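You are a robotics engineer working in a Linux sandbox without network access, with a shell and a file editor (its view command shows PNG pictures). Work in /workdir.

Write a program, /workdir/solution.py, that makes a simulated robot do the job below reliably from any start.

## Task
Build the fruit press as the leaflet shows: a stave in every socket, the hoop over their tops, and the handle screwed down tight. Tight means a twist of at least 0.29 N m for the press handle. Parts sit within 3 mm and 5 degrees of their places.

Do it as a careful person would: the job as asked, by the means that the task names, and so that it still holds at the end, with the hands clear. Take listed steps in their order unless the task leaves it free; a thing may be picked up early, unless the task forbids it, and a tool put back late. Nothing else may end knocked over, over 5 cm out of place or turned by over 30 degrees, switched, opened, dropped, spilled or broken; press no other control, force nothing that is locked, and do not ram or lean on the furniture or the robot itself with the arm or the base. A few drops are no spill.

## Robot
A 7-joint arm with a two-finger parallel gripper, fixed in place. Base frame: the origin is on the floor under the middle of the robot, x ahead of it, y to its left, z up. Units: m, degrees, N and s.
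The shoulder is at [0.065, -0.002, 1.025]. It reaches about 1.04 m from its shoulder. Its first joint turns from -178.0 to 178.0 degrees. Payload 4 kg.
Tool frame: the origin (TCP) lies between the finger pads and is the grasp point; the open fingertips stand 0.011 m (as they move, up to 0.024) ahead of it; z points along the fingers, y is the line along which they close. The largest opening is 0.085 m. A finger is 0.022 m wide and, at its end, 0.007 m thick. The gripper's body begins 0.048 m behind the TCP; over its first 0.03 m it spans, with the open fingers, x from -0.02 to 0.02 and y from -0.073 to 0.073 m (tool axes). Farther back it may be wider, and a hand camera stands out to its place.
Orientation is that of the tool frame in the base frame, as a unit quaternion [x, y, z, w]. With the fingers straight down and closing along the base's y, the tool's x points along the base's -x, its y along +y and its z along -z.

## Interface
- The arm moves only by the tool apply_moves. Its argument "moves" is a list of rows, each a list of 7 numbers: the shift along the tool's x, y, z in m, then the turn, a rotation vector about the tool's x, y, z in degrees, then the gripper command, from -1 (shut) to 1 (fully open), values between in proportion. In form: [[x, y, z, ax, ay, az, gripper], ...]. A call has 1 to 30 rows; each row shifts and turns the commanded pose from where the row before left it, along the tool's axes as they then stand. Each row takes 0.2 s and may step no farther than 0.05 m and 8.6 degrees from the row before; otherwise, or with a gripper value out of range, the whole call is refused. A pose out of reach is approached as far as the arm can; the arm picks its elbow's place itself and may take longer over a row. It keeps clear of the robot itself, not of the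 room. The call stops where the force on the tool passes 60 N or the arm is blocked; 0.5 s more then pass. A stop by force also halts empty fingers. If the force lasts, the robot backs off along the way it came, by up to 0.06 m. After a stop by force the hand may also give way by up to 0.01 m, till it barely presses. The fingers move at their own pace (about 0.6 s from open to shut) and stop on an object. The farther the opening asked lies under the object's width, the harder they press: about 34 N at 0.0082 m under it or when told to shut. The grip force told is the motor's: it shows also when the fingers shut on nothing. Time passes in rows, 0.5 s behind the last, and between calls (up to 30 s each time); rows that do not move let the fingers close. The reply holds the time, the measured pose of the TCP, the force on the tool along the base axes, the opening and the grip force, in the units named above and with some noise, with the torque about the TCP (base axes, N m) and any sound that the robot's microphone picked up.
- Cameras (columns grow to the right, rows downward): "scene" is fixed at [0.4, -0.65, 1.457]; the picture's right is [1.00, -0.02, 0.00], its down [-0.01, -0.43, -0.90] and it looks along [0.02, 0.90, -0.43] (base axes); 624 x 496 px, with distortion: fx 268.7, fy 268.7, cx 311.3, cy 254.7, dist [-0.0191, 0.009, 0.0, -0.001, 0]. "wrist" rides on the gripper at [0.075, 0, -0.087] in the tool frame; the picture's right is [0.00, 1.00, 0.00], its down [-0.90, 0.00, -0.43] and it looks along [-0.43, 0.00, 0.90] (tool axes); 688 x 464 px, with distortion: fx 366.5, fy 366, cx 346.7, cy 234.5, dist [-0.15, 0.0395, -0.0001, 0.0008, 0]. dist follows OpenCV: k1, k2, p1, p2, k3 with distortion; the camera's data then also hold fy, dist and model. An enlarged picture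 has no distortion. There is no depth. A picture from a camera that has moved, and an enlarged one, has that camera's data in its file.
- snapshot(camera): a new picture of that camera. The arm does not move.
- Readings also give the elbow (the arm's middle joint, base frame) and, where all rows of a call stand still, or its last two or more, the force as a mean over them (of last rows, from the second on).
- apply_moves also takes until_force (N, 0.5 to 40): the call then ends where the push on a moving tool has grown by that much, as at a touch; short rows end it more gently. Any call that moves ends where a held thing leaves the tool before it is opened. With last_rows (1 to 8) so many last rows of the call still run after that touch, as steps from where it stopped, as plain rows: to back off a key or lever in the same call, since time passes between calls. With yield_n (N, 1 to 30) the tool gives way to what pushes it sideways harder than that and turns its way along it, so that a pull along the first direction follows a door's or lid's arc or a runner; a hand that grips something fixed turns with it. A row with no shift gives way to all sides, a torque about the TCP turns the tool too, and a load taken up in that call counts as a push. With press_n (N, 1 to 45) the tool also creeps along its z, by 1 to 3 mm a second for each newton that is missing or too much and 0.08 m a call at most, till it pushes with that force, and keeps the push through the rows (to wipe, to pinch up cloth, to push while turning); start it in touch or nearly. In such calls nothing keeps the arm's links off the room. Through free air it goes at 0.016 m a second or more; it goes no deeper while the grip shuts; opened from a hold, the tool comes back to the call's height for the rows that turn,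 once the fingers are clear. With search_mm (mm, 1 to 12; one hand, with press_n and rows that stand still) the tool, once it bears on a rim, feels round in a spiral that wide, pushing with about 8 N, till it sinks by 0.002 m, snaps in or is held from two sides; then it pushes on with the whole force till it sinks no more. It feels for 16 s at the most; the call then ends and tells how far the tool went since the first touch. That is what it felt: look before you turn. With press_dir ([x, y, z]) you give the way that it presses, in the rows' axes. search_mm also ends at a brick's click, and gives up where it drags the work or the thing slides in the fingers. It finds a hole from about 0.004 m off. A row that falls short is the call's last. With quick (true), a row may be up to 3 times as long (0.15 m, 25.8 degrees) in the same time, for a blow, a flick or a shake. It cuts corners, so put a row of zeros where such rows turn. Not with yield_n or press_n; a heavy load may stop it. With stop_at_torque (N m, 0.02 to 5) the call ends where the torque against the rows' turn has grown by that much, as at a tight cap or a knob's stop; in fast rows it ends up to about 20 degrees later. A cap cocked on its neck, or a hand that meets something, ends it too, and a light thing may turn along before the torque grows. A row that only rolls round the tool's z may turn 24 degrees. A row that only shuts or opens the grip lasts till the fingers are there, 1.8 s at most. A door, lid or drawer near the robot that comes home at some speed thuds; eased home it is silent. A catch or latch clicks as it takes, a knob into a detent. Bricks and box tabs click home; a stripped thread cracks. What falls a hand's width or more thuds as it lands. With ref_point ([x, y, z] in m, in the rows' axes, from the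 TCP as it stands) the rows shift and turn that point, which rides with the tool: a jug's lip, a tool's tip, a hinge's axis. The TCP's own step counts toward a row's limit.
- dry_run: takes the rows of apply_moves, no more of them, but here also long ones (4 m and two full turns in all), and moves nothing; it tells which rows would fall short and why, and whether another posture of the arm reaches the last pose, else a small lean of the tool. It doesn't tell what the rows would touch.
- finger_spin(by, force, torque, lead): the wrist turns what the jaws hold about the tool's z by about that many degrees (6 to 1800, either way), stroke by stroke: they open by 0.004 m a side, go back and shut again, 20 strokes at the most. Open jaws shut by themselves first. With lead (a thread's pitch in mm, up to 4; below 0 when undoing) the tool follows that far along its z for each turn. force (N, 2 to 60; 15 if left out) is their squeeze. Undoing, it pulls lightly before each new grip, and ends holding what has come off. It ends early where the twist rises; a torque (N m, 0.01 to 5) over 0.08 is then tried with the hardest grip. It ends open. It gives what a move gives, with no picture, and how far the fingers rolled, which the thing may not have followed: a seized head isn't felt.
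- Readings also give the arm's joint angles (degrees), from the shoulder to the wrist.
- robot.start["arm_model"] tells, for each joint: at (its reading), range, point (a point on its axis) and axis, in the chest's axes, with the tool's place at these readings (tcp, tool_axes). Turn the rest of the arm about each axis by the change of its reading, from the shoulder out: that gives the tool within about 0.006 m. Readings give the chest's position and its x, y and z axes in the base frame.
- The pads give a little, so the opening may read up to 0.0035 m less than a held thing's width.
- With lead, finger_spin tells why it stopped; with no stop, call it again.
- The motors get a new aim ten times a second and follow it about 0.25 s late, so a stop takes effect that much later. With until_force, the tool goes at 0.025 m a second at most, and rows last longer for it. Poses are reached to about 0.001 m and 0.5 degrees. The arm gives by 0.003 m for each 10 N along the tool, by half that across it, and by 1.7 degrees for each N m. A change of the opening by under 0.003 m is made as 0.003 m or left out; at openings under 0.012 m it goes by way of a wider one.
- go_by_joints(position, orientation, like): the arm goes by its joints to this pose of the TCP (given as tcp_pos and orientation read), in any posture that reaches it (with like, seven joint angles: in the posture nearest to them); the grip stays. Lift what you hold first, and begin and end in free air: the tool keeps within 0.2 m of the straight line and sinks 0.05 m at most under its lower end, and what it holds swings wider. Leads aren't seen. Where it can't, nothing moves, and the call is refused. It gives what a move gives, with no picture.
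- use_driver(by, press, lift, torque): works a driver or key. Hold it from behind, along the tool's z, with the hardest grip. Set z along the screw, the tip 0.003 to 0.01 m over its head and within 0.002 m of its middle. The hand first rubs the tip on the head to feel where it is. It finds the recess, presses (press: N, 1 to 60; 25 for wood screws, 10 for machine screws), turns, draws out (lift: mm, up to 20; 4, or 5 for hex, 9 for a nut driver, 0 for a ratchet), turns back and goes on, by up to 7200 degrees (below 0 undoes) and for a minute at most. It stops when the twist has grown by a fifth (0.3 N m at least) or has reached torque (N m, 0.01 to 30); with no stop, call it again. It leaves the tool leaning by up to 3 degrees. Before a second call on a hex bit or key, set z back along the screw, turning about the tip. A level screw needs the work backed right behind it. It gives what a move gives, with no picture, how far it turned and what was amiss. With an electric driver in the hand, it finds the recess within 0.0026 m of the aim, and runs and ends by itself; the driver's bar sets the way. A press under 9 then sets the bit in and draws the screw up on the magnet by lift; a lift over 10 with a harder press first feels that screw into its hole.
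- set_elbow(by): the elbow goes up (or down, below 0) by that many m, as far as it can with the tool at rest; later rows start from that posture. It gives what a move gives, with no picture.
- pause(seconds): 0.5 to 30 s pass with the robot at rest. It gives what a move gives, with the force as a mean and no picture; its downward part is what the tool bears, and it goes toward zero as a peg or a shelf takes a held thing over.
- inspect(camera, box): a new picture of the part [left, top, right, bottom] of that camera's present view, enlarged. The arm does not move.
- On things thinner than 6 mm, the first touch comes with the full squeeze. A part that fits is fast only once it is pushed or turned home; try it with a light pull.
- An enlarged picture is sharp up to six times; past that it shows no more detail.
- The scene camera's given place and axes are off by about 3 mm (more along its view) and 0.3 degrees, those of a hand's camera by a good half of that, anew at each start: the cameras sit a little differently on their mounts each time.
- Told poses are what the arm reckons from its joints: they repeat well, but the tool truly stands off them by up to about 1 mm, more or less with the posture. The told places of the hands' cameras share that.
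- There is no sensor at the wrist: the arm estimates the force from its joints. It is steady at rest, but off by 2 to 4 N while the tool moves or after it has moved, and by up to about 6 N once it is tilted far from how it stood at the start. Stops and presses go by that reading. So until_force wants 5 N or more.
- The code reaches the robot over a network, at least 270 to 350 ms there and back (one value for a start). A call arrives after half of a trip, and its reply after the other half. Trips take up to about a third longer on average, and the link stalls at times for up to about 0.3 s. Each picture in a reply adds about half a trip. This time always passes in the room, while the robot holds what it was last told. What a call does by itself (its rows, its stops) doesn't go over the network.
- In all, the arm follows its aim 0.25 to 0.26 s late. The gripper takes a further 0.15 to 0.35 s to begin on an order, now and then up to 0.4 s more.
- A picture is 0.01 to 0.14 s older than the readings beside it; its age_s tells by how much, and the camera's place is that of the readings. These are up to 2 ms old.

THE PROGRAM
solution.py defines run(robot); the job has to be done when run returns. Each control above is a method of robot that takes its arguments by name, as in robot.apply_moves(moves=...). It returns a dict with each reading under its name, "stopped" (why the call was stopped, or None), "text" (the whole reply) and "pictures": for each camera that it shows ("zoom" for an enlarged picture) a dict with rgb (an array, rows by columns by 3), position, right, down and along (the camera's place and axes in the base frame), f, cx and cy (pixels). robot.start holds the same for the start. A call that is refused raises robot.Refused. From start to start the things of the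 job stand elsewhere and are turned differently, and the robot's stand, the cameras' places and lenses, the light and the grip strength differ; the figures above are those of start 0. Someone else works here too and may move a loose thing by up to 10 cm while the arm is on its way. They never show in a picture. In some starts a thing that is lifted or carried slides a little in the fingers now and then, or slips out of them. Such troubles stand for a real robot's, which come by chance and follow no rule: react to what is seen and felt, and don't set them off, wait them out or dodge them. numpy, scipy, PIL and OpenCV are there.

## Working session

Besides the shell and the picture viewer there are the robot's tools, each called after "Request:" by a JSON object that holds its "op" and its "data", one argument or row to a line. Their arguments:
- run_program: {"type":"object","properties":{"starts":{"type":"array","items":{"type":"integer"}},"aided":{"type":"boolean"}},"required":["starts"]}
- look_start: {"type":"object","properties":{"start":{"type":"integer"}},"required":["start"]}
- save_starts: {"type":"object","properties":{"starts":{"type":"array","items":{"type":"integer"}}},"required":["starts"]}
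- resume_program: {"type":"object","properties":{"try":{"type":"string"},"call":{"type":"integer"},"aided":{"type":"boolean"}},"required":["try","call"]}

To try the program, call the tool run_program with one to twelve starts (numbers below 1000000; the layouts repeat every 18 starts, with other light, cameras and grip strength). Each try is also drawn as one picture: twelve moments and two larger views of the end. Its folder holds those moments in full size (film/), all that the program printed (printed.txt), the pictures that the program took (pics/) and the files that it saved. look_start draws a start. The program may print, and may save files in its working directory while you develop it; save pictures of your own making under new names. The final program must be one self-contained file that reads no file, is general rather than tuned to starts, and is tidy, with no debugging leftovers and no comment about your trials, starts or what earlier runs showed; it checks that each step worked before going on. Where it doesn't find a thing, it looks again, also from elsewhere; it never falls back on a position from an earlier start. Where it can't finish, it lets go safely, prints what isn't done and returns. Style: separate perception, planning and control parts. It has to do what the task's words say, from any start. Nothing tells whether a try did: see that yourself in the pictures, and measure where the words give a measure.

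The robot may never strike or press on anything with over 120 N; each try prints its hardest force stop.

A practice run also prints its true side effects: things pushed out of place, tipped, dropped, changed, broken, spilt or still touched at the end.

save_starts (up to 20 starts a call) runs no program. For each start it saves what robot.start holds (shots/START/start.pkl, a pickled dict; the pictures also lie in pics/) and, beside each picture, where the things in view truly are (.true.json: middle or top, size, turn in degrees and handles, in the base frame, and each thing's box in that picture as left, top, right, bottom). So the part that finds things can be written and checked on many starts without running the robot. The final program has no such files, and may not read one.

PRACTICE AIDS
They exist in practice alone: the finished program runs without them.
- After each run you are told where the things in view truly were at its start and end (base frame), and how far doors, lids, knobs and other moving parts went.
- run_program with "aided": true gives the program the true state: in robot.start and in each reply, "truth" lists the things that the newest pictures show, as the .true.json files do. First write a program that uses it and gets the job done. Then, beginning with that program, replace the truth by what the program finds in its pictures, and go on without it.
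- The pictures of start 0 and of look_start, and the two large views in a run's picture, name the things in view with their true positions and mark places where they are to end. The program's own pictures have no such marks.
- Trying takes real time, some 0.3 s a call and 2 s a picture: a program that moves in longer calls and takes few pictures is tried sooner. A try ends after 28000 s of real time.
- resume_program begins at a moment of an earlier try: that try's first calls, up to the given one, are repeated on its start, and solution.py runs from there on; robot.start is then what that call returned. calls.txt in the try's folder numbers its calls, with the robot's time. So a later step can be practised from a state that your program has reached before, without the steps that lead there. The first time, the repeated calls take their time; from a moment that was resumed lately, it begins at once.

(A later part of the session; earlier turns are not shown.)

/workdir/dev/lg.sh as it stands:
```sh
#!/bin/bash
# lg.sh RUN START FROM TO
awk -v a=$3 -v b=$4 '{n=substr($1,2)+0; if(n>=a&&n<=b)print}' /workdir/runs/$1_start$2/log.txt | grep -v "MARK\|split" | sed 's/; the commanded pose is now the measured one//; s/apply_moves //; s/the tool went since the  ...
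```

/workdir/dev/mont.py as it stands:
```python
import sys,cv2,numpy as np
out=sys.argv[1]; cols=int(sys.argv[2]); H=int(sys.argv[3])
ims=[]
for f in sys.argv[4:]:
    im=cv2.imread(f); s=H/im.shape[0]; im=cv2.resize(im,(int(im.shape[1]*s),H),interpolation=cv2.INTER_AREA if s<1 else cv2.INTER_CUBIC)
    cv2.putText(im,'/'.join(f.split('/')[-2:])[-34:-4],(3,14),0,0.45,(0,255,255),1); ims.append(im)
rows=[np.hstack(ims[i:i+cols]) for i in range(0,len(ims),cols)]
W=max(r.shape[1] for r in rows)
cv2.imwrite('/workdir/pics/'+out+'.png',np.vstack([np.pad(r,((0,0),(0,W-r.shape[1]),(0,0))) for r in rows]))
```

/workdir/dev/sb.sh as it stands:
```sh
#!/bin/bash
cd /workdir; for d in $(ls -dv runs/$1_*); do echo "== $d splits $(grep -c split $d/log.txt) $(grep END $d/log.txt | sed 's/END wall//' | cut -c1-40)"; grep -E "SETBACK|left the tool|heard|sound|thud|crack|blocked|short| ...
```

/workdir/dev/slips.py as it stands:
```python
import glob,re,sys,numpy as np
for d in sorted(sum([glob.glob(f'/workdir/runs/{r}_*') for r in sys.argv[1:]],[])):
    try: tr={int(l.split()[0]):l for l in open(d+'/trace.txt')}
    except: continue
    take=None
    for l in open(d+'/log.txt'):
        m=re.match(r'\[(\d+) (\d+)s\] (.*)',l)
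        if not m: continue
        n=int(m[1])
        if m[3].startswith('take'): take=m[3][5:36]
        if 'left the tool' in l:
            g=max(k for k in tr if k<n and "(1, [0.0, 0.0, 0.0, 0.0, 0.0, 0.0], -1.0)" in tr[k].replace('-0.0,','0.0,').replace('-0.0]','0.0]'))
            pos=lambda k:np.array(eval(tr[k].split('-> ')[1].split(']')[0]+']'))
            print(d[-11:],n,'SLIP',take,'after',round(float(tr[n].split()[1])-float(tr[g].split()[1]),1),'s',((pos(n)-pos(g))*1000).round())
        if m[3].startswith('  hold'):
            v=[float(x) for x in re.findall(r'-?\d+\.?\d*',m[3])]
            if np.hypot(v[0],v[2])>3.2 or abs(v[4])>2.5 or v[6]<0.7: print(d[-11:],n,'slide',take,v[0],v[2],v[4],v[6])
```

Request:
{"op": "run_program", "data": {
  "starts": [36,40,42,43,44,45,48,50,37,38,46,53]
}}

```text
start 36: the program ran to its end; ended at 1242 s after 590 calls; force stops 0; side effects: none; picture: runs/026_start36/film.png
truly, at the start (base frame, m): fruit press pan middle [0.612, 0.333, 0.843], turned 48.0 degrees; pressing plate middle [0.769, 0.22, 0.755], turned -46.0 degrees; pressing block middle [0.586, 0.124, 0.758], turned 15.0 degrees; pressing block middle [0.646, 0.038, 0.758], turned 32.0 degrees; pressing block middle [0.684, 0.168, 0.758], turned 115.0 degrees; thrust collar middle [0.378, 0.278, 0.746], turned -49.0 degrees; oak stave middle [0.418, 0.396, 0.746], turned -48.0 degrees; oak stave middle [0.331, 0.376, 0.746], turned -43.0 degrees; oak stave middle [0.282, 0.477, 0.746], turned -50.0 degrees; oak stave middle [0.216, 0.479, 0.746], turned -41.0 degrees; oak stave middle [0.214, 0.55, 0.746], turned -39.0 degrees; oak stave middle [0.168, 0.69, 0.746], turned -57.0 degrees; oak stave middle [0.507,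 0.541, 0.746], turned -27.0 degrees; oak stave middle [0.422, 0.556, 0.746], turned -48.0 degrees; oak stave middle [0.399, 0.606, 0.746], turned -49.0 degrees; oak stave middle [0.352, 0.62, 0.746], turned -44.0 degrees
truly, at the end (base frame, m): fruit press pan middle [0.612, 0.333, 0.843], turned 48.0 degrees; pressing plate middle [0.602, 0.34, 0.795], turned 33.0 degrees; pressing block middle [0.602, 0.341, 0.864], turned 18.0 degrees; pressing block middle [0.603, 0.34, 0.9], turned 81.0 degrees; thrust collar middle [0.602, 0.341, 0.924], turned -60.0 degrees; oak stave middle [0.545, 0.369, 0.842], turned 63.0 degrees; oak stave middle [0.538, 0.336, 0.842], turned 93.0 degrees; oak stave middle [0.549, 0.305, 0.842], turned 123.0 degrees; oak stave middle [0.66, 0.312, 0.842], turned -117.0 degrees; oak stave middle [0.666, 0.345, 0.842], turned -87.0 degrees; oak stave middle [0.574, 0.283, 0.842], turned 153.0 degrees; oak stave middle [0.631, 0.398, 0.842], turned -27.0 degrees; oak stave middle [0.598, 0.404, 0.842], turned 3.0 degrees; oak stave middle [0.606, 0.276, 0.842], turned 4.0 degrees; oak stave middle [0.638, 0.287, 0.842], turned 33.0 degrees; oak stave middle [0.567, 0.394, 0.842], turned 33.0 degrees
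built 19

start 40: the program ran to its end; ended at 1346 s after 625 calls; force stops 0; side effects: none; picture: runs/026_start40/film.png
truly, at the start (base frame, m): fruit press pan middle [0.614, 0.024, 0.843], turned -90.0 degrees; pressing plate middle [0.637, -0.193, 0.755], turned -103.0 degrees; pressing block middle [0.464, -0.169, 0.758], turned -100.0 degrees; pressing block middle [0.539, -0.348, 0.758], turned 172.0 degrees; pressing block middle [0.625, -0.353, 0.758], turned 137.0 degrees; thrust collar middle [0.456, -0.252, 0.746], turned -62.0 degrees; oak stave middle [0.486, 0.177, 0.746], turned -90.0 degrees; oak stave middle [0.456, 0.232, 0.746], turned -95.0 degrees; oak stave middle [0.473, 0.282, 0.746], turned -93.0 degrees; oak stave middle [0.458, 0.339, 0.746], turned -94.0 degrees; oak stave middle [0.45, 0.398, 0.746], turned -91.0 degrees; oak stave middle [0.535, 0.507, 0.746], turned -71.0 degrees; oak stave middle [0.671, 0.162, 0.746], turned -98.0 degrees; oak stave middle [0.662, 0.239, 0.746], turned -95.0 degrees; oak stave middle [0.628, 0.294, 0.746], turned -94.0 degrees; oak stave middle [0.618, 0.347, 0.746], turned -93.0 degrees
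truly, at the end (base frame, m): fruit press pan middle [0.614, 0.024, 0.843], turned -90.0 degrees; pressing plate middle [0.627, 0.024, 0.795], turned -102.0 degrees; pressing block middle [0.626, 0.023, 0.828], turned -100.0 degrees; pressing block middle [0.627, 0.025, 0.864], turned 147.0 degrees; pressing block middle [0.627, 0.023, 0.9], turned 168.0 degrees; thrust collar middle [0.627, 0.023, 0.924], turned -26.0 degrees; oak stave middle [0.643, 0.086, 0.842], turned -15.0 degrees; oak stave middle [0.672, 0.069, 0.842], turned 135.0 degrees; oak stave middle [0.688, 0.04, 0.842], turned -75.0 degrees; oak stave middle [0.61, -0.038, 0.842], turned -15.0 degrees; oak stave middle [0.581, -0.021, 0.842], turned -45.0 degrees; oak stave middle [0.61, 0.086, 0.842], turned 15.0 degrees; oak stave middle [0.642, -0.038, 0.842], turned 15.0 degrees; oak stave middle [0.671, -0.021, 0.842], turned 45.0 degrees; oak stave middle [0.688, 0.007, 0.842], turned 75.0 degrees; oak stave middle [0.581, 0.069, 0.842], turned 45.0 degrees
built 19

start 42: the program ran to its end; ended at 1342 s after 641 calls; force stops 0; side effects: none; picture: runs/026_start42/film.png
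truly, at the start (base frame, m): fruit press pan middle [0.641, 0.139, 0.843], turned -92.0 degrees; pressing plate middle [0.689, -0.072, 0.755], turned -177.0 degrees; pressing block middle [0.558, -0.08, 0.758], turned 72.0 degrees; pressing block middle [0.436, 0.207, 0.758], turned -102.0 degrees; pressing block middle [0.501, -0.248, 0.758], turned 116.0 degrees; thrust collar middle [0.483, -0.157, 0.746], turned 56.0 degrees; oak stave middle [0.486, 0.276, 0.746], turned -82.0 degrees; oak stave middle [0.479, 0.343, 0.746], turned -84.0 degrees; oak stave middle [0.443, 0.397, 0.746], turned -91.0 degrees; oak stave middle [0.454, 0.444, 0.746], turned -86.0 degrees; oak stave middle [0.45, 0.503, 0.746], turned -87.0 degrees; oak stave middle [0.487, 0.564, 0.746], turned -100.0 degrees; oak stave middle [0.678, 0.293, 0.746], turned -94.0 degrees; oak stave middle [0.696, 0.344, 0.746], turned -84.0 degrees; oak stave middle [0.64, 0.391, 0.746], turned -91.0 degrees; oak stave middle [0.611, 0.438, 0.746], turned -87.0 degrees
truly, at the end (base frame, m): fruit press pan middle [0.641, 0.139, 0.843], turned -92.0 degrees; pressing plate middle [0.653, 0.138, 0.795], turned -149.0 degrees; pressing block middle [0.653, 0.139, 0.864], turned -149.0 degrees; pressing block middle [0.653, 0.139, 0.9], turned 155.0 degrees; thrust collar middle [0.654, 0.139, 0.924], turned 85.0 degrees; oak stave middle [0.591, 0.124, 0.842], turned 103.0 degrees; oak stave middle [0.715, 0.153, 0.842], turned -76.0 degrees; oak stave middle [0.671, 0.2, 0.842], turned 163.0 degrees; oak stave middle [0.606, 0.094, 0.842], turned 133.0 degrees; oak stave middle [0.591, 0.157, 0.842], turned 73.0 degrees; oak stave middle [0.609, 0.185, 0.842], turned 44.0 degrees; oak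 stave middle [0.634, 0.078, 0.842], turned -16.0 degrees; oak stave middle [0.699, 0.182, 0.842], turned 134.0 degrees; oak stave middle [0.697, 0.092, 0.842], turned 43.0 degrees; oak stave middle [0.714, 0.12, 0.842], turned 73.0 degrees; oak stave middle [0.668, 0.077, 0.842], turned 14.0 degrees
built 19

start 43: the program ran to its end; ended at 1335 s after 635 calls; force stops 0; side effects: none; picture: runs/026_start43/film.png
truly, at the start (base frame, m): fruit press pan middle [0.637, -0.049, 0.843], turned -89.0 degrees; pressing plate middle [0.603, -0.303, 0.755], turned -52.0 degrees; pressing block middle [0.436, -0.431, 0.758], turned -41.0 degrees; pressing block middle [0.444, -0.348, 0.758], turned -69.0 degrees; pressing block middle [0.407, -0.151, 0.758], turned 110.0 degrees; thrust collar middle [0.555, -0.194, 0.746], turned 170.0 degrees; oak stave middle [0.47, 0.092, 0.746], turned -98.0 degrees; oak stave middle [0.464, 0.146, 0.746], turned -87.0 degrees; oak stave middle [0.466, 0.191, 0.746], turned -87.0 degrees; oak stave middle [0.453, 0.234, 0.746], turned -92.0 degrees; oak stave middle [0.467, 0.283, 0.746], turned -96.0 degrees; oak stave middle [0.495, 0.348, 0.746], turned -98.0 degrees; oak stave middle [0.678, 0.082, 0.746], turned -91.0 degrees; oak stave middle [0.679, 0.132, 0.746], turned -92.0 degrees; oak stave middle [0.632, 0.191, 0.746], turned -101.0 degrees; oak stave middle [0.614, 0.247, 0.746], turned -94.0 degrees
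truly, at the end (base frame, m): fruit press pan middle [0.637, -0.049, 0.843], turned -89.0 degrees; pressing plate middle [0.649, -0.049, 0.795], turned -19.0 degrees; pressing block middle [0.649, -0.049, 0.9], turned -6.0 degrees; pressing block middle [0.649, -0.048, 0.828], turned -16.0 degrees; pressing block middle [0.649, -0.049, 0.864], turned -174.0 degrees; thrust collar middle [0.65, -0.049, 0.924], turned 177.0 degrees; oak stave middle [0.587, -0.066, 0.842], turned 106.0 degrees; oak stave middle [0.632, 0.013, 0.842], turned -164.0 degrees; oak stave middle [0.603, -0.004, 0.842], turned -134.0 degrees; oak stave middle [0.587, -0.033, 0.842], turned 76.0 degrees; oak stave middle [0.604, -0.094, 0.842], turned 136.0 degrees; oak stave middle [0.694, -0.003, 0.842], turned 136.0 degrees; oak stave middle [0.665, 0.013, 0.842], turned 166.0 degrees; oak stave middle [0.633, -0.111, 0.842], turned -14.0 degrees; oak stave middle [0.666, -0.111, 0.842], turned -164.0 degrees; oak stave middle [0.711, -0.065, 0.842], turned 76.0 degrees
built 19

start 44: the program ran to its end; ended at 1277 s after 610 calls; force stops 0; side effects: none; picture: runs/026_start44/film.png
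truly, at the start (base frame, m): fruit press pan middle [0.656, 0.158, 0.843], turned -44.0 degrees; pressing plate middle [0.872, 0.072, 0.755], turned -15.0 degrees; pressing block middle [0.746, -0.135, 0.758], turned -152.0 degrees; pressing block middle [0.855, -0.12, 0.758], turned 79.0 degrees; pressing block middle [0.788, -0.049, 0.758], turned 82.0 degrees; thrust collar middle [0.674, -0.04, 0.746], turned -15.0 degrees; oak stave middle [0.504, 0.2, 0.746], turned -41.0 degrees; oak stave middle [0.418, 0.203, 0.746], turned -44.0 degrees; oak stave middle [0.415, 0.272, 0.746], turned -47.0 degrees; oak stave middle [0.389, 0.308, 0.746], turned -44.0 degrees; oak stave middle [0.329, 0.316, 0.746], turned -36.0 degrees; oak stave middle [0.281, 0.381, 0.746], turned -53.0 degrees; oak stave middle [0.634, 0.334, 0.746], turned -55.0 degrees; oak stave middle [0.551, 0.325, 0.746], turned -49.0 degrees; oak stave middle [0.53, 0.386, 0.746], turned -51.0 degrees; oak stave middle [0.488, 0.414, 0.746], turned -41.0 degrees
truly, at the end (base frame, m): fruit press pan middle [0.656, 0.158, 0.843], turned -44.0 degrees; pressing plate middle [0.665, 0.167, 0.795], turned -11.0 degrees; pressing block middle [0.666, 0.167, 0.864], turned -60.0 degrees; pressing block middle [0.665, 0.168, 0.9], turned 154.0 degrees; thrust collar middle [0.665, 0.168, 0.924], turned 9.0 degrees; oak stave middle [0.72, 0.135, 0.842], turned 60.0 degrees; oak stave middle [0.665, 0.103, 0.842], turned 1.0 degrees; oak stave middle [0.61, 0.134, 0.842], turned 121.0 degrees; oak stave middle [0.6, 0.167, 0.842], turned 90.0 degrees; oak stave middle [0.609, 0.198, 0.842], turned -119.0 degrees; oak stave middle [0.697, 0.112, 0.842], turned -149.0 degrees; oak stave middle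 [0.633, 0.111, 0.842], turned -29.0 degrees; oak stave middle [0.729, 0.167, 0.842], turned 90.0 degrees; oak stave middle [0.664, 0.231, 0.842], turned -179.0 degrees; oak stave middle [0.632, 0.222, 0.842], turned -150.0 degrees; oak stave middle [0.72, 0.2, 0.842], turned 121.0 degrees
built 19

start 45: the program ran to its end; ended at 1486 s after 700 calls; force stops 0; side effects: none; picture: runs/026_start45/film.png
truly, at the start (base frame, m): fruit press pan middle [0.488, 0.324, 0.843], turned -52.0 degrees; pressing plate middle [0.675, 0.221, 0.755], turned -40.0 degrees; pressing block middle [0.51, 0.111, 0.758], turned 17.0 degrees; pressing block middle [0.652, 0.064, 0.758], turned -32.0 degrees; pressing block middle [0.727, 0.008, 0.758], turned 32.0 degrees; thrust collar middle [0.719, 0.103, 0.746], turned -96.0 degrees; oak stave middle [0.261, 0.323, 0.746], turned -42.0 degrees; oak stave middle [0.232, 0.362, 0.746], turned -40.0 degrees; oak stave middle [0.194, 0.403, 0.746], turned -42.0 degrees; oak stave middle [0.171, 0.445, 0.746], turned -42.0 degrees; oak stave middle [0.112, 0.465, 0.746], turned -46.0 degrees; oak stave middle [0.065, 0.515, 0.746], turned -73.0 degrees; oak stave middle [0.385, 0.437, 0.746], turned -36.0 degrees; oak stave middle [0.398, 0.532, 0.746], turned -40.0 degrees; oak stave middle [0.323, 0.533, 0.746], turned -50.0 degrees; oak stave middle [0.28, 0.571, 0.746], turned -46.0 degrees
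truly, at the end (base frame, m): fruit press pan middle [0.489, 0.324, 0.843], turned -52.0 degrees; pressing plate middle [0.498, 0.331, 0.795], turned -16.0 degrees; pressing block middle [0.498, 0.333, 0.828], turned 19.0 degrees; pressing block middle [0.499, 0.331, 0.864], turned -7.0 degrees; pressing block middle [0.499, 0.331, 0.9], turned 74.0 degrees; thrust collar middle [0.498, 0.332, 0.924], turned -67.0 degrees; oak stave middle [0.435, 0.339, 0.842], turned -97.0 degrees; oak stave middle [0.447, 0.371, 0.842], turned -127.0 degrees; oak stave middle [0.523, 0.273, 0.842], turned -157.0 degrees; oak stave middle [0.49, 0.268, 0.842], turned 173.0 degrees; oak stave middle [0.506, 0.395, 0.842], turned 173.0 degrees; oak stave middle [0.537, 0.382, 0.842], turned -37.0 degrees; oak stave middle [0.557, 0.356, 0.842], turned 113.0 degrees; oak stave middle [0.562, 0.324, 0.842], turned 83.0 degrees; oak stave middle [0.549, 0.293, 0.842], turned 53.0 degrees; oak stave middle [0.439, 0.307, 0.842], turned 113.0 degrees
built 19

start 48: the program ran to its end; ended at 1369 s after 616 calls; force stops 0; side effects: none; picture: runs/026_start48/film.png
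truly, at the start (base frame, m): fruit press pan middle [0.507, 0.442, 0.843], turned -45.0 degrees; pressing plate middle [0.715, 0.373, 0.755], turned -56.0 degrees; pressing block middle [0.401, 0.236, 0.758], turned 165.0 degrees; pressing block middle [0.674, 0.141, 0.758], turned 126.0 degrees; pressing block middle [0.794, 0.004, 0.758], turned -33.0 degrees; thrust collar middle [0.549, 0.226, 0.746], turned 37.0 degrees; oak stave middle [0.301, 0.432, 0.746], turned -52.0 degrees; oak stave middle [0.277, 0.481, 0.746], turned -46.0 degrees; oak stave middle [0.245, 0.515, 0.746], turned -51.0 degrees; oak stave middle [0.199, 0.544, 0.746], turned -50.0 degrees; oak stave middle [0.145, 0.563, 0.746], turned -46.0 degrees; oak stave middle [0.117, 0.599, 0.746], turned -51.0 degrees; oak stave middle [0.426, 0.556, 0.746], turned -50.0 degrees; oak stave middle [0.39, 0.594, 0.746], turned -43.0 degrees; oak stave middle [0.351, 0.638, 0.746], turned -45.0 degrees; oak stave middle [0.314, 0.675, 0.746], turned -43.0 degrees
truly, at the end (base frame, m): fruit press pan middle [0.507, 0.442, 0.843], turned -45.0 degrees; pressing plate middle [0.516, 0.45, 0.795], turned -39.0 degrees; pressing block middle [0.516, 0.45, 0.828], turned 138.0 degrees; pressing block middle [0.515, 0.45, 0.864], turned 142.0 degrees; pressing block middle [0.515, 0.45, 0.9], turned 56.0 degrees; thrust collar middle [0.515, 0.45, 0.924], turned 50.0 degrees; oak stave middle [0.483, 0.505, 0.842], turned 30.0 degrees; oak stave middle [0.548, 0.395, 0.842], turned -149.0 degrees; oak stave middle [0.516, 0.386, 0.842], turned -180.0 degrees; oak stave middle [0.46, 0.418, 0.842], turned -59.0 degrees; oak stave middle [0.451, 0.45, 0.842], turned 90.0 degrees; oak stave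 middle [0.46, 0.482, 0.842], turned 60.0 degrees; oak stave middle [0.571, 0.483, 0.842], turned 120.0 degrees; oak stave middle [0.571, 0.418, 0.842], turned 60.0 degrees; oak stave middle [0.58, 0.45, 0.842], turned 90.0 degrees; oak stave middle [0.547, 0.506, 0.842], turned -30.0 degrees
built 19

start 50: the program ran to its end; ended at 1510 s after 709 calls; force stops 0; side effects: none; picture: runs/026_start50/film.png
truly, at the start (base frame, m): fruit press pan middle [0.322, -0.493, 0.843], turned -137.0 degrees; pressing plate middle [0.218, -0.646, 0.755], turned 129.0 degrees; pressing block middle [0.11, -0.584, 0.758], turned -45.0 degrees; pressing block middle [-0.038, -0.656, 0.758], turned -90.0 degrees; pressing block middle [-0.012, -0.55, 0.758], turned -177.0 degrees; thrust collar middle [0.195, -0.353, 0.746], turned -35.0 degrees; oak stave middle [0.342, -0.286, 0.746], turned -136.0 degrees; oak stave middle [0.364, -0.234, 0.746], turned -139.0 degrees; oak stave middle [0.386, -0.188, 0.746], turned -140.0 degrees; oak stave middle [0.435, -0.153, 0.746], turned -143.0 degrees; oak stave middle [0.47, -0.115, 0.746], turned -133.0 degrees; oak stave middle [0.593, -0.094, 0.746], turned -127.0 degrees; oak stave middle [0.432, -0.398, 0.746], turned -136.0 degrees; oak stave middle [0.478, -0.371, 0.746], turned -141.0 degrees; oak stave middle [0.584, -0.371, 0.746], turned -135.0 degrees; oak stave middle [0.56, -0.288, 0.746], turned -132.0 degrees
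truly, at the end (base frame, m): fruit press pan middle [0.322, -0.493, 0.843], turned -137.0 degrees; pressing plate middle [0.33, -0.502, 0.795], turned 42.0 degrees; pressing block middle [0.33, -0.502, 0.9], turned -64.0 degrees; pressing block middle [0.33, -0.503, 0.864], turned -120.0 degrees; thrust collar middle [0.33, -0.503, 0.924], turned -27.0 degrees; oak stave middle [0.3, -0.446, 0.842], turned 28.0 degrees; oak stave middle [0.333, -0.438, 0.842], turned 178.0 degrees; oak stave middle [0.364, -0.448, 0.842], turned 148.0 degrees; oak stave middle [0.266, -0.499, 0.842], turned 88.0 degrees; oak stave middle [0.276, -0.468, 0.842], turned 58.0 degrees; oak stave middle [0.274, -0.531, 0.842], turned 118.0 degrees; oak stave middle [0.394, -0.504, 0.842], turned -92.0 degrees; oak stave middle [0.327, -0.566, 0.842], turned -2.0 degrees; oak stave middle [0.384, -0.536, 0.842], turned 58.0 degrees; oak stave middle [0.36, -0.559, 0.842], turned 28.0 degrees; oak stave middle [0.387, -0.472, 0.842], turned -62.0 degrees
built 19

start 37: the program ran to its end; ended at 1329 s after 635 calls; force stops 0; side effects: none; picture: runs/026_start37/film.png
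truly, at the start (base frame, m): fruit press pan middle [0.525, 0.324, 0.843], turned -47.0 degrees; pressing plate middle [0.704, 0.23, 0.755], turned -53.0 degrees; pressing block middle [0.623, 0.079, 0.758], turned 71.0 degrees; pressing block middle [0.602, 0.171, 0.758], turned 115.0 degrees; pressing block middle [0.763, -0.1, 0.758], turned 70.0 degrees; thrust collar middle [0.564, 0.026, 0.746], turned -23.0 degrees; oak stave middle [0.306, 0.345, 0.746], turned -45.0 degrees; oak stave middle [0.293, 0.407, 0.746], turned -31.0 degrees; oak stave middle [0.243, 0.449, 0.746], turned -54.0 degrees; oak stave middle [0.186, 0.475, 0.746], turned -48.0 degrees; oak stave middle [0.153, 0.511, 0.746], turned -45.0 degrees; oak stave middle [0.134, 0.66, 0.746], turned -40.0 degrees; oak stave middle [0.458, 0.501, 0.746], turned -61.0 degrees; oak stave middle [0.408, 0.539, 0.746], turned -38.0 degrees; oak stave middle [0.369, 0.571, 0.746], turned -44.0 degrees; oak stave middle [0.364, 0.647, 0.746], turned -40.0 degrees
truly, at the end (base frame, m): fruit press pan middle [0.525, 0.324, 0.843], turned -47.0 degrees; pressing plate middle [0.535, 0.332, 0.795], turned -66.0 degrees; pressing block middle [0.535, 0.332, 0.828], turned 97.0 degrees; pressing block middle [0.534, 0.332, 0.864], turned 68.0 degrees; pressing block middle [0.533, 0.333, 0.9], turned 91.0 degrees; thrust collar middle [0.534, 0.333, 0.924], turned 9.0 degrees; oak stave middle [0.48, 0.366, 0.842], turned -122.0 degrees; oak stave middle [0.5, 0.278, 0.842], turned 148.0 degrees; oak stave middle [0.568, 0.386, 0.842], turned 148.0 degrees; oak stave middle [0.532, 0.268, 0.842], turned 178.0 degrees; oak stave middle [0.477, 0.302, 0.842], turned -62.0 degrees; oak stave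 middle [0.471, 0.335, 0.842], turned -92.0 degrees; oak stave middle [0.588, 0.298, 0.842], turned 58.0 degrees; oak stave middle [0.598, 0.33, 0.842], turned 88.0 degrees; oak stave middle [0.591, 0.362, 0.842], turned 118.0 degrees; oak stave middle [0.505, 0.389, 0.842], turned 28.0 degrees
built 19

start 38: the program ran to its end; ended at 1314 s after 613 calls; force stops 0; side effects: none; picture: runs/026_start38/film.png
truly, at the start (base frame, m): fruit press pan middle [0.581, 0.014, 0.843], turned -88.0 degrees; pressing plate middle [0.495, -0.181, 0.755], turned 37.0 degrees; pressing block middle [0.505, -0.378, 0.758], turned 158.0 degrees; pressing block middle [0.398, -0.355, 0.758], turned -87.0 degrees; pressing block middle [0.365, -0.242, 0.758], turned -136.0 degrees; thrust collar middle [0.467, -0.286, 0.746], turned -100.0 degrees; oak stave middle [0.424, 0.181, 0.746], turned -86.0 degrees; oak stave middle [0.439, 0.235, 0.746], turned -82.0 degrees; oak stave middle [0.404, 0.301, 0.746], turned -90.0 degrees; oak stave middle [0.448, 0.354, 0.746], turned -93.0 degrees; oak stave middle [0.435, 0.402, 0.746], turned -95.0 degrees; oak stave middle [0.523, 0.523, 0.746], turned -100.0 degrees; oak stave middle [0.612, 0.167, 0.746], turned -89.0 degrees; oak stave middle [0.582, 0.228, 0.746], turned -83.0 degrees; oak stave middle [0.582, 0.276, 0.746], turned -92.0 degrees; oak stave middle [0.653, 0.326, 0.746], turned -84.0 degrees
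truly, at the end (base frame, m): fruit press pan middle [0.581, 0.014, 0.843], turned -88.0 degrees; pressing plate middle [0.593, 0.015, 0.795], turned 99.0 degrees; pressing block middle [0.593, 0.015, 0.828], turned -170.0 degrees; pressing block middle [0.593, 0.014, 0.9], turned -44.0 degrees; pressing block middle [0.593, 0.015, 0.864], turned -134.0 degrees; thrust collar middle [0.593, 0.014, 0.924], turned -53.0 degrees; oak stave middle [0.574, 0.076, 0.842], turned -163.0 degrees; oak stave middle [0.579, -0.048, 0.842], turned -13.0 degrees; oak stave middle [0.654, 0.034, 0.842], turned 107.0 degrees; oak stave middle [0.532, -0.005, 0.842], turned 107.0 degrees; oak stave middle [0.53, 0.029, 0.842], turned -103.0 degrees; oak stave middle [0.546, 0.058, 0.842], turned 47.0 degrees; oak stave middle [0.55, -0.032, 0.842], turned 137.0 degrees; oak stave middle [0.612, -0.047, 0.842], turned 17.0 degrees; oak stave middle [0.64, -0.029, 0.842], turned 47.0 degrees; oak stave middle [0.636, 0.061, 0.842], turned -43.0 degrees
built 19

start 46: the program ran to its end; ended at 1316 s after 620 calls; force stops 0; side effects: none; picture: runs/026_start46/film.png
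truly, at the start (base frame, m): fruit press pan middle [0.571, 0.038, 0.843], turned -96.0 degrees; pressing plate middle [0.628, -0.175, 0.755], turned 155.0 degrees; pressing block middle [0.503, -0.131, 0.758], turned -84.0 degrees; pressing block middle [0.428, -0.333, 0.758], turned 148.0 degrees; pressing block middle [0.373, -0.166, 0.758], turned -86.0 degrees; thrust collar middle [0.385, -0.077, 0.746], turned 40.0 degrees; oak stave middle [0.414, 0.184, 0.746], turned -96.0 degrees; oak stave middle [0.438, 0.237, 0.746], turned -90.0 degrees; oak stave middle [0.398, 0.286, 0.746], turned -91.0 degrees; oak stave middle [0.448, 0.341, 0.746], turned -78.0 degrees; oak stave middle [0.423, 0.397, 0.746], turned -87.0 degrees; oak stave middle [0.542, 0.521, 0.746], turned -76.0 degrees; oak stave middle [0.592, 0.195, 0.746], turned -89.0 degrees; oak stave middle [0.581, 0.252, 0.746], turned -90.0 degrees; oak stave middle [0.609, 0.294, 0.746], turned -88.0 degrees; oak stave middle [0.602, 0.34, 0.746], turned -88.0 degrees
truly, at the end (base frame, m): fruit press pan middle [0.571, 0.038, 0.843], turned -96.0 degrees; pressing plate middle [0.583, 0.036, 0.795], turned -166.0 degrees; pressing block middle [0.582, 0.038, 0.828], turned -81.0 degrees; pressing block middle [0.583, 0.036, 0.9], turned -174.0 degrees; pressing block middle [0.582, 0.036, 0.864], turned -82.0 degrees; thrust collar middle [0.584, 0.037, 0.924], turned 133.0 degrees; oak stave middle [0.623, -0.013, 0.842], turned -141.0 degrees; oak stave middle [0.632, 0.077, 0.842], turned 129.0 degrees; oak stave middle [0.52, 0.026, 0.842], turned 99.0 degrees; oak stave middle [0.533, -0.004, 0.842], turned 129.0 degrees; oak stave middle [0.56, -0.023, 0.842], turned -21.0 degrees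; oak stave middle [0.523, 0.059, 0.842], turned 69.0 degrees; oak stave middle [0.593, -0.027, 0.842], turned 9.0 degrees; oak stave middle [0.542, 0.086, 0.842], turned -141.0 degrees; oak stave middle [0.572, 0.1, 0.842], turned 9.0 degrees; oak stave middle [0.606, 0.097, 0.842], turned -21.0 degrees
built 19

start 53: the program ran to its end; ended at 1405 s after 647 calls; force stops 0; side effects: none; picture: runs/026_start53/film.png
truly, at the start (base frame, m): fruit press pan middle [0.612, -0.047, 0.843], turned -88.0 degrees; pressing plate middle [0.657, -0.269, 0.755], turned -65.0 degrees; pressing block middle [0.481, -0.218, 0.758], turned 79.0 degrees; pressing block middle [0.505, -0.319, 0.758], turned -71.0 degrees; pressing block middle [0.493, -0.429, 0.758], turned 66.0 degrees; thrust collar middle [0.408, -0.403, 0.746], turned -115.0 degrees; oak stave middle [0.499, 0.108, 0.746], turned -104.0 degrees; oak stave middle [0.464, 0.175, 0.746], turned -94.0 degrees; oak stave middle [0.46, 0.24, 0.746], turned -79.0 degrees; oak stave middle [0.477, 0.295, 0.746], turned -89.0 degrees; oak stave middle [0.451, 0.353, 0.746], turned -93.0 degrees; oak stave middle [0.469, 0.428, 0.746], turned -74.0 degrees; oak stave middle [0.659, 0.104, 0.746], turned -76.0 degrees; oak stave middle [0.644, 0.183, 0.746], turned -88.0 degrees; oak stave middle [0.652, 0.232, 0.746], turned -93.0 degrees; oak stave middle [0.63, 0.278, 0.746], turned -94.0 degrees
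truly, at the end (base frame, m): fruit press pan middle [0.612, -0.047, 0.843], turned -88.0 degrees; pressing plate middle [0.624, -0.046, 0.795], turned -32.0 degrees; pressing block middle [0.623, -0.047, 0.864], turned 83.0 degrees; pressing block middle [0.623, -0.047, 0.9], turned 109.0 degrees; thrust collar middle [0.623, -0.047, 0.924], turned -69.0 degrees; oak stave middle [0.67, -0.091, 0.842], turned 47.0 degrees; oak stave middle [0.685, -0.028, 0.842], turned 107.0 degrees; oak stave middle [0.609, -0.109, 0.842], turned -13.0 degrees; oak stave middle [0.639, 0.016, 0.842], turned -13.0 degrees; oak stave middle [0.668, 0.0, 0.842], turned 137.0 degrees; oak stave middle [0.578, -0.002, 0.842], turned -134.0 degrees; oak stave middle [0.605, 0.015, 0.842], turned 17.0 degrees; oak stave middle [0.642, -0.108, 0.842], turned 17.0 degrees; oak stave middle [0.58, -0.093, 0.842], turned -43.0 degrees; oak stave middle [0.563, -0.065, 0.842], turned 107.0 degrees; oak stave middle [0.686, -0.061, 0.842], turned -103.0 degrees
built 19
```

```bash
cd /workdir && bash dev/sb.sh 026 | grep -v "left the tool" | cut -c1-110; for d in $(ls -dv runs/026_*); do grep " final " $d/log.txt | cut -c1-140; done; python3 dev/slips.py 026 | cut -c1-110; cd runs; python3 ../dev/mont.py m 4 300 $(ls -v 026_*/*_final.jpg)
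```

```text
== runs/026_start36 splits 1 [589 1241s]  22:25:08 cpu 48.833817245
1 [287 598s]   rivals [np.float64(0.9696969696969697)] 0.04
1 [287 598s] the stave does not lie as it did
== runs/026_start37 splits 2 [633 1328s]  22:32:19 cpu 40.324373216
== runs/026_start38 splits 7 [606 1313s]  22:26:15 cpu 47.324448464
1 [75 160s]   rivals [] 0.04
1 [75 160s] the block does not lie as it did
1 [147 327s]   rivals [np.float64(0.9346733668341709)] 0.014391034311161182
1 [147 327s] the stave does not lie as it did
== runs/026_start40 splits 5 [620 1345s]  22:29:00 cpu 47.240825084
1 [373 806s]   rivals [] 0.04
1 [373 806s] the stave does not lie as it did
== runs/026_start42 splits 1 [640 1341s]  22:27:44 cpu 49.044105829
1 [109 229s] the fingers did not get a good hold of the stave
1 [437 903s] the part slipped out of the fingers
== runs/026_start43 splits 10 [625 1334s]  22:29:20 cpu 53.169503893
1 [173 379s] the part slipped out of the fingers
== runs/026_start44 splits 5 [605 1276s]  22:27:51 cpu 43.673466155
== runs/026_start45 splits 4 [696 1486s]  22:32:16 cpu 58.994413911
1 [348 730s] the part slipped out of the fingers
1 [456 956s] the part slipped out of the fingers
1 [540 1135s] the part slipped out of the fingers
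== runs/026_start46 splits 6 [614 1315s]  22:27:23 cpu 55.710291683
2 [172 366s] no clear way was found
== runs/026_start48 splits 3 [613 1368s]  22:27:36 cpu 51.770722061
1 [288 622s]   rivals [np.float64(0.975)] 0.010491749710850854
1 [288 622s] the stave does not lie as it did
1 [334 744s] the fingers did not get a good hold of the stave
1 [520 1158s] the collar is not seen in its place
== runs/026_start50 splits 8 [701 1509s]  22:31:30 cpu 52.246643474
1 [142 327s]   rivals [np.float64(0.9748427672955975)] 0.017895585521689242
1 [142 327s] the stave does not lie as it did
1 [447 961s] the part slipped out of the fingers
1 [477 1030s] the part slipped out of the fingers
== runs/026_start53 splits 8 [639 1405s]  22:28:40 cpu 52.139792149
1 [465 1004s] the part slipped out of the fingers
1 [514 1122s] the part slipped out of the fingers
[589 1241s] final [0.   0.   0.07 0.65 0.   0.   0.   0.57 0.   0.17 0.3  0.   0.37 0.81 0.54 0.43 0.86 0.13 0.81]
[633 1328s] final [0.   0.   0.07 0.63 0.37 0.03 0.   0.4  0.   0.   0.87 0.77 0.47 0.   0.17 0.   0.88 0.13 0.84]
[606 1313s] final [0.   0.   0.1  0.86 0.74 0.33 0.   0.43 0.23 0.   0.87 0.83 0.43 0.   0.33 0.   0.89 0.17 0.84]
[620 1345s] final [0.   0.   0.07 0.73 0.7  0.43 0.   0.4  0.   0.   0.85 0.68 0.43 0.   0.4  0.   0.88 0.2  0.88]
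[640 1341s] final [0.   0.   0.03 0.51 0.79 0.3  0.   0.   0.3  0.   0.81 0.37 0.   0.13 0.   0.   0.92 0.17 0.87]
[625 1334s] final [0.   0.   0.   0.63 0.37 0.   0.1  0.03 0.   0.   0.89 0.81 0.37 0.   0.07 0.03 0.86 0.03 0.85]
[605 1276s] final [0.   0.   0.1  0.79 0.37 0.   0.43 0.   0.   0.   0.72 0.93 0.79 0.4  0.   0.33 0.93 0.   0.69]
[696 1486s] final [0.   0.   0.07 0.65 0.53 0.4  0.   0.57 0.13 0.   0.94 0.79 0.4  0.   0.3  0.   0.86 0.1  0.89]
[614 1315s] final [0.   0.   0.07 0.59 0.81 0.4  0.   0.3  0.   0.   0.92 0.66 0.   0.   0.2  0.   0.86 0.2  0.76]
[613 1368s] final [0.   0.   0.03 0.71 0.74 0.37 0.   0.43 0.5  0.   0.91 0.77 0.37 0.   0.33 0.   0.89 0.13 0.82]
[701 1509s] final [0.03 0.   0.03 0.78 0.   0.   0.13 0.   0.37 0.83 0.   0.1  0.03 0.   0.37 0.83 0.83 0.1  0.79]
[639 1405s] final [0.   0.   0.03 0.78 0.85 0.3  0.   0.47 0.43 0.   0.91 0.75 0.3  0.   0.33 0.   0.93 0.2  0.8 ]
026_start37 161 slide stave [418. 473. 803.] tilt 0 q 0.28 3.3 1.31 0.94
026_start38 92 slide block [ 436. -199.  758.] tilt  -2.26 3.82 -3.36 0.85
026_start40 366 slide stave [730. 457. 747.] tilt 35  1.04 1.12 -3.17 0.94
026_start42 41 slide plate [689. -70. 755.] tilt 56  -3.09 0.46 2.81 0.87
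026_start42 157 slide stave [641. 392. 746.] tilt 35  -0.79 2.24 -2.58 0.96
026_start42 423 slide stave [501. 381. 803.] tilt 0 q 0.32 3.26 -0.03 0.98
026_start42 437 SLIP stave [488. 565. 746.] tilt 35  after 5.9 s [ 21. -54.  78.]
026_start43 173 SLIP stave [653. 326. 803.] tilt 0 q after 1.3 s [-0. -1. 40.]
026_start43 516 slide hoop [ 765. -499.  751.] tilt 3 0.8 6.48 3.71 0.89
026_start44 179 slide stave [477. 477. 747.] tilt 45  -0.52 3.23 0.08 0.97
026_start44 503 slide hoop [1040.  -39.  751.] tilt 5 -1.73 0.53 6.87 0.94
026_start45 160 slide stave [665. 252. 804.] tilt 0 q 0.4 4.04 0.44 0.98
026_start45 348 SLIP stave [185. 462. 804.] tilt 0 q after 3.7 s [ 77. -24.  64.]
026_start45 456 SLIP stave [263. 322. 747.] tilt 0 q after 6.2 s [-0. -0. 39.]
026_start45 540 SLIP stave [245. 372. 804.] tilt 0 q after 1.3 s [-0. -1. 40.]
026_start50 447 SLIP stave [ 506. -153.  803.] tilt  after 4.0 s [-60. -64.  72.]
026_start50 477 SLIP stave [ 536. -213.  803.] tilt  after 1.5 s [-0.  0. 40.]
026_start50 580 slide stave [ 416. -213.  803.] tilt  -0.22 3.78 0.23 0.99
026_start53 465 SLIP stave [583. 181. 747.] tilt 40  after 7.9 s [ -0.  -1. 255.]
026_start53 514 SLIP hoop [ 691. -464.  751.] tilt 3 after 4.7 s [  9. 140. 121.]
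```

View /workdir/pics/m.png

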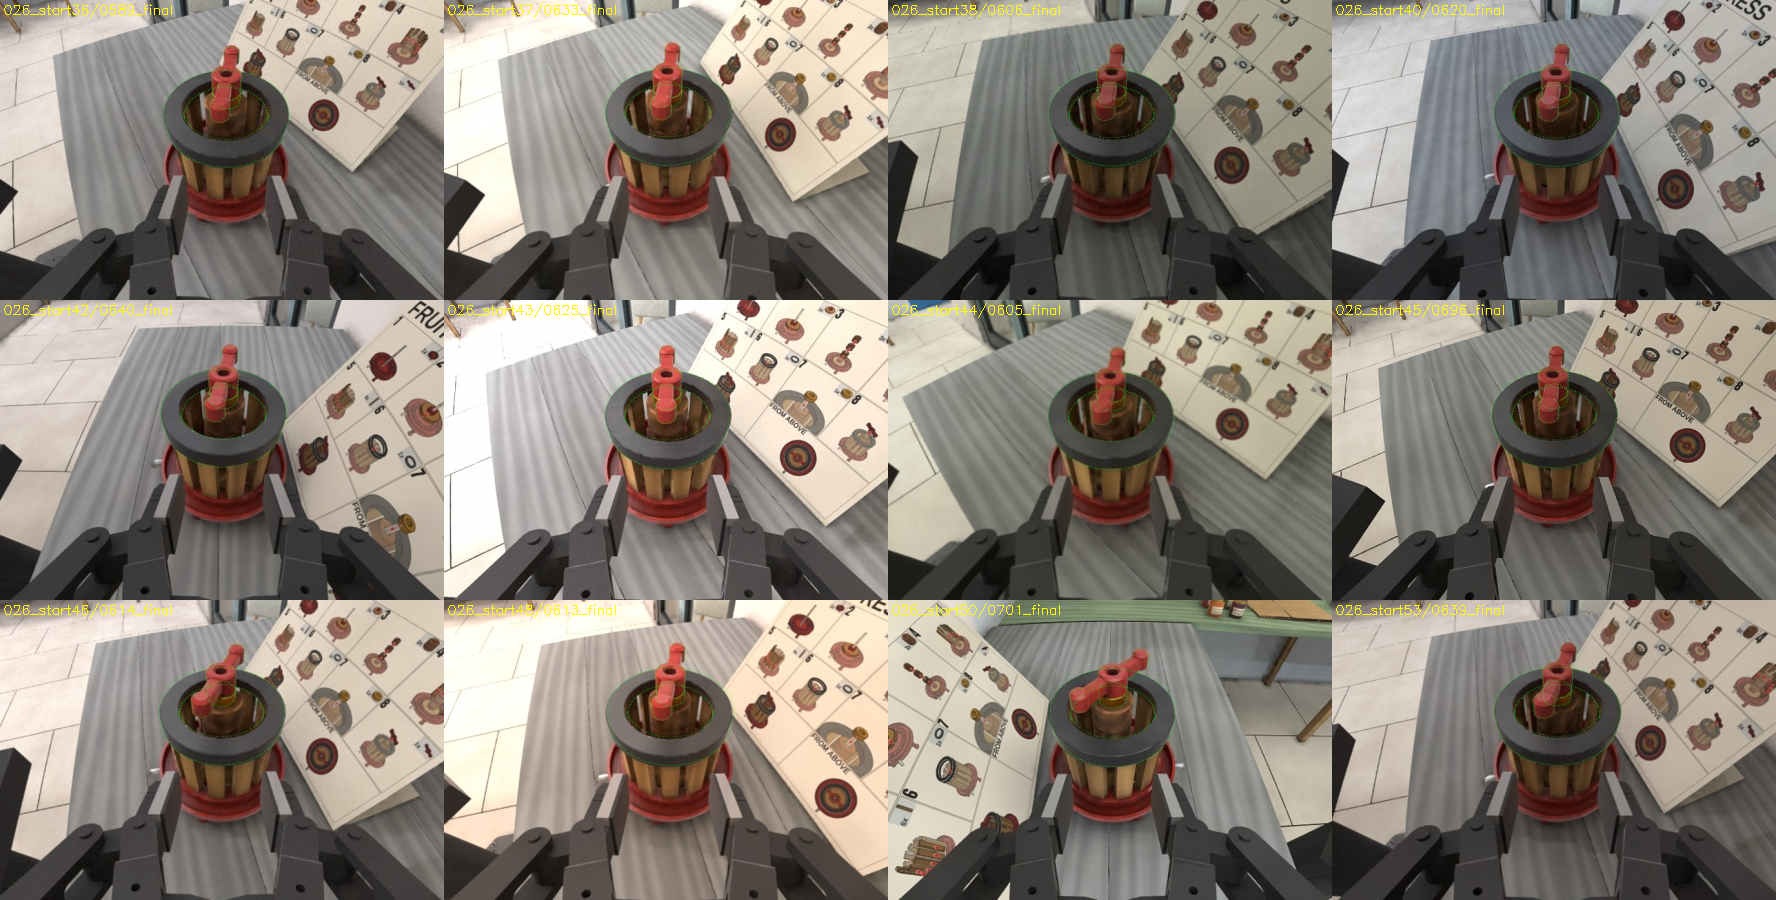

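```bash
cd /workdir && bash dev/lg.sh 026 46 160 200 150; echo; bash dev/lg.sh 026 48 505 532 150; cd runs; python3 ../dev/mont.py m 3 420 026_start48/0520_after.jpg $(ls 026_start48/051*_hold.jpg) $(ls 026_start46/01[67]*_seen.jpg | tail -1)
```

```text
[161 344s]   down [-0.4 -0.2  0.1] yaw -0.1 lean 0.1 [-1.6 -0.4  5.5]
[164 347s]     seat [ 0.1  -0.11  0.11  0.14 -0.08 -0.29] 93
[164 347s]   confirm 0.88
[164 347s] take stave [627. 446. 746.] tilt 35 q [ 53.  57.   0.  70.  46.  46. -94.] cost 0.8
[168 360s]   seen [ 0.04 -0.48  0.  ] 0.1 0.98 0.9901510725315082
[172 366s] SETBACK no clear way was found
[172 366s] SETBACK no clear way was found
[176 390s] aside [ 417.4 -312.2  748.2] yaw 155.2 lean 89.7
[178 393s] examine [ 444. -255.  770.] ['stave']
[186 416s]   hunt collar 17 [1.53 1.52 1.5  1.5  1.49] [388. -84. 756.]
[186 416s]   stray [385.4 -77.9 740.4] yaw -24.2 lean 0.0 [29 27 28  0] [29 32 28  0]
[186 416s]   missing []
[186 416s] loose [('stave', [0.424, 0.396]), ('stave', [0.542, 0.52]), ('stave', [0.582, 0.252]), ('stave', [0.449, 0.341]), ('stave', [0.439, 0.237])
[186 416s] take stave [ 446. -255.  746.] tilt 35 q [-56.  50.   0.  87. -32.  67. 141.] cost 0.6
[189 422s]   seen [-0.07  0.12  0.  ] -0.1 0.97 0.9863735161344257
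[195 440s] put [ 455.8 -228.   740.4] yaw -60.0 lean 0.0 q [-67.  43.   0. 116. -70.  60. -24.] cost 1.5
[196 440s]   hold [-0.59  0.95  1.38] [ 0.18  0.56 -0.42] 0.98
[197 443s]   down [ 0.2  0.4 -0.1] yaw -0.1 lean 0.2 [-0.9  0.9  0.5]
[199 446s] take stave [ 456. -228.  803.] tilt 0 q [-30.  27.   0.  95.  -0.  58. -30.] cost 0.6

[505 1130s]     seat [-1.02 -0.61 -0.26 -0.28  0.12  0.03] 296
[505 1130s]   confirm 0.93
[505 1130s] take collar [548. 225. 747.] tilt 0 q [ 25.  45.   0.  85.  -0.  50. -69.] cost 0.4
[509 1138s]   seen [-0.45 -0.13  0.  ] -0.0 0.65 0.5025392986698912
[515 1150s] bring collar q [ 45.  51.   0.  37.  -0.  92. -74.] cost 2.0
[516 1150s]   hold [-0.62 -0.13  1.67] [ 0.    0.74 -0.  ] 0.92
[516 1150s]   pan [ 0.32 -0.27 -0.  ] 0.0 1.0 29
[516 1150s]   wood 16264 0.95
[517 1156s]   down [ 0.3 -0.7 -1.9] yaw 0.1 lean 0.1 [1.8 1.1 1.3]
[520 1158s]     seat [-0.06 -0.13 -0.07  0.17 -0.06 -0.  ] 50
[520 1158s]   confirm 0.44
[520 1158s] SETBACK the collar is not seen in its place
[520 1158s] examine [515. 449. 771.] ['collar']
[528 1180s]     seat [ 0.33 -0.4   0.09  0.27  0.22  0.01] 51
[528 1180s]     seat [ 0.26 -0.32  0.2   0.15  0.07 -0.  ] 34
[528 1180s]     seat [ 0.19 -0.11  0.1   0.04  0.07 -0.  ] 33
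[528 1180s]     seat [-0.37 -0.08  0.03  0.11 -0.14 -0.01] 32
[528 1180s]   missing []
[528 1180s] loose [('handle', [0.328, 0.319])]
[528 1180s] take handle [328. 319. 753.] tilt 0 q [ 50.  32.   0. 110.  -0.  38.  74.] cost 0.7
[531 1185s]   seen [0.9  0.19 0.  ] -0.4 0.85 0.9670020120724346
```

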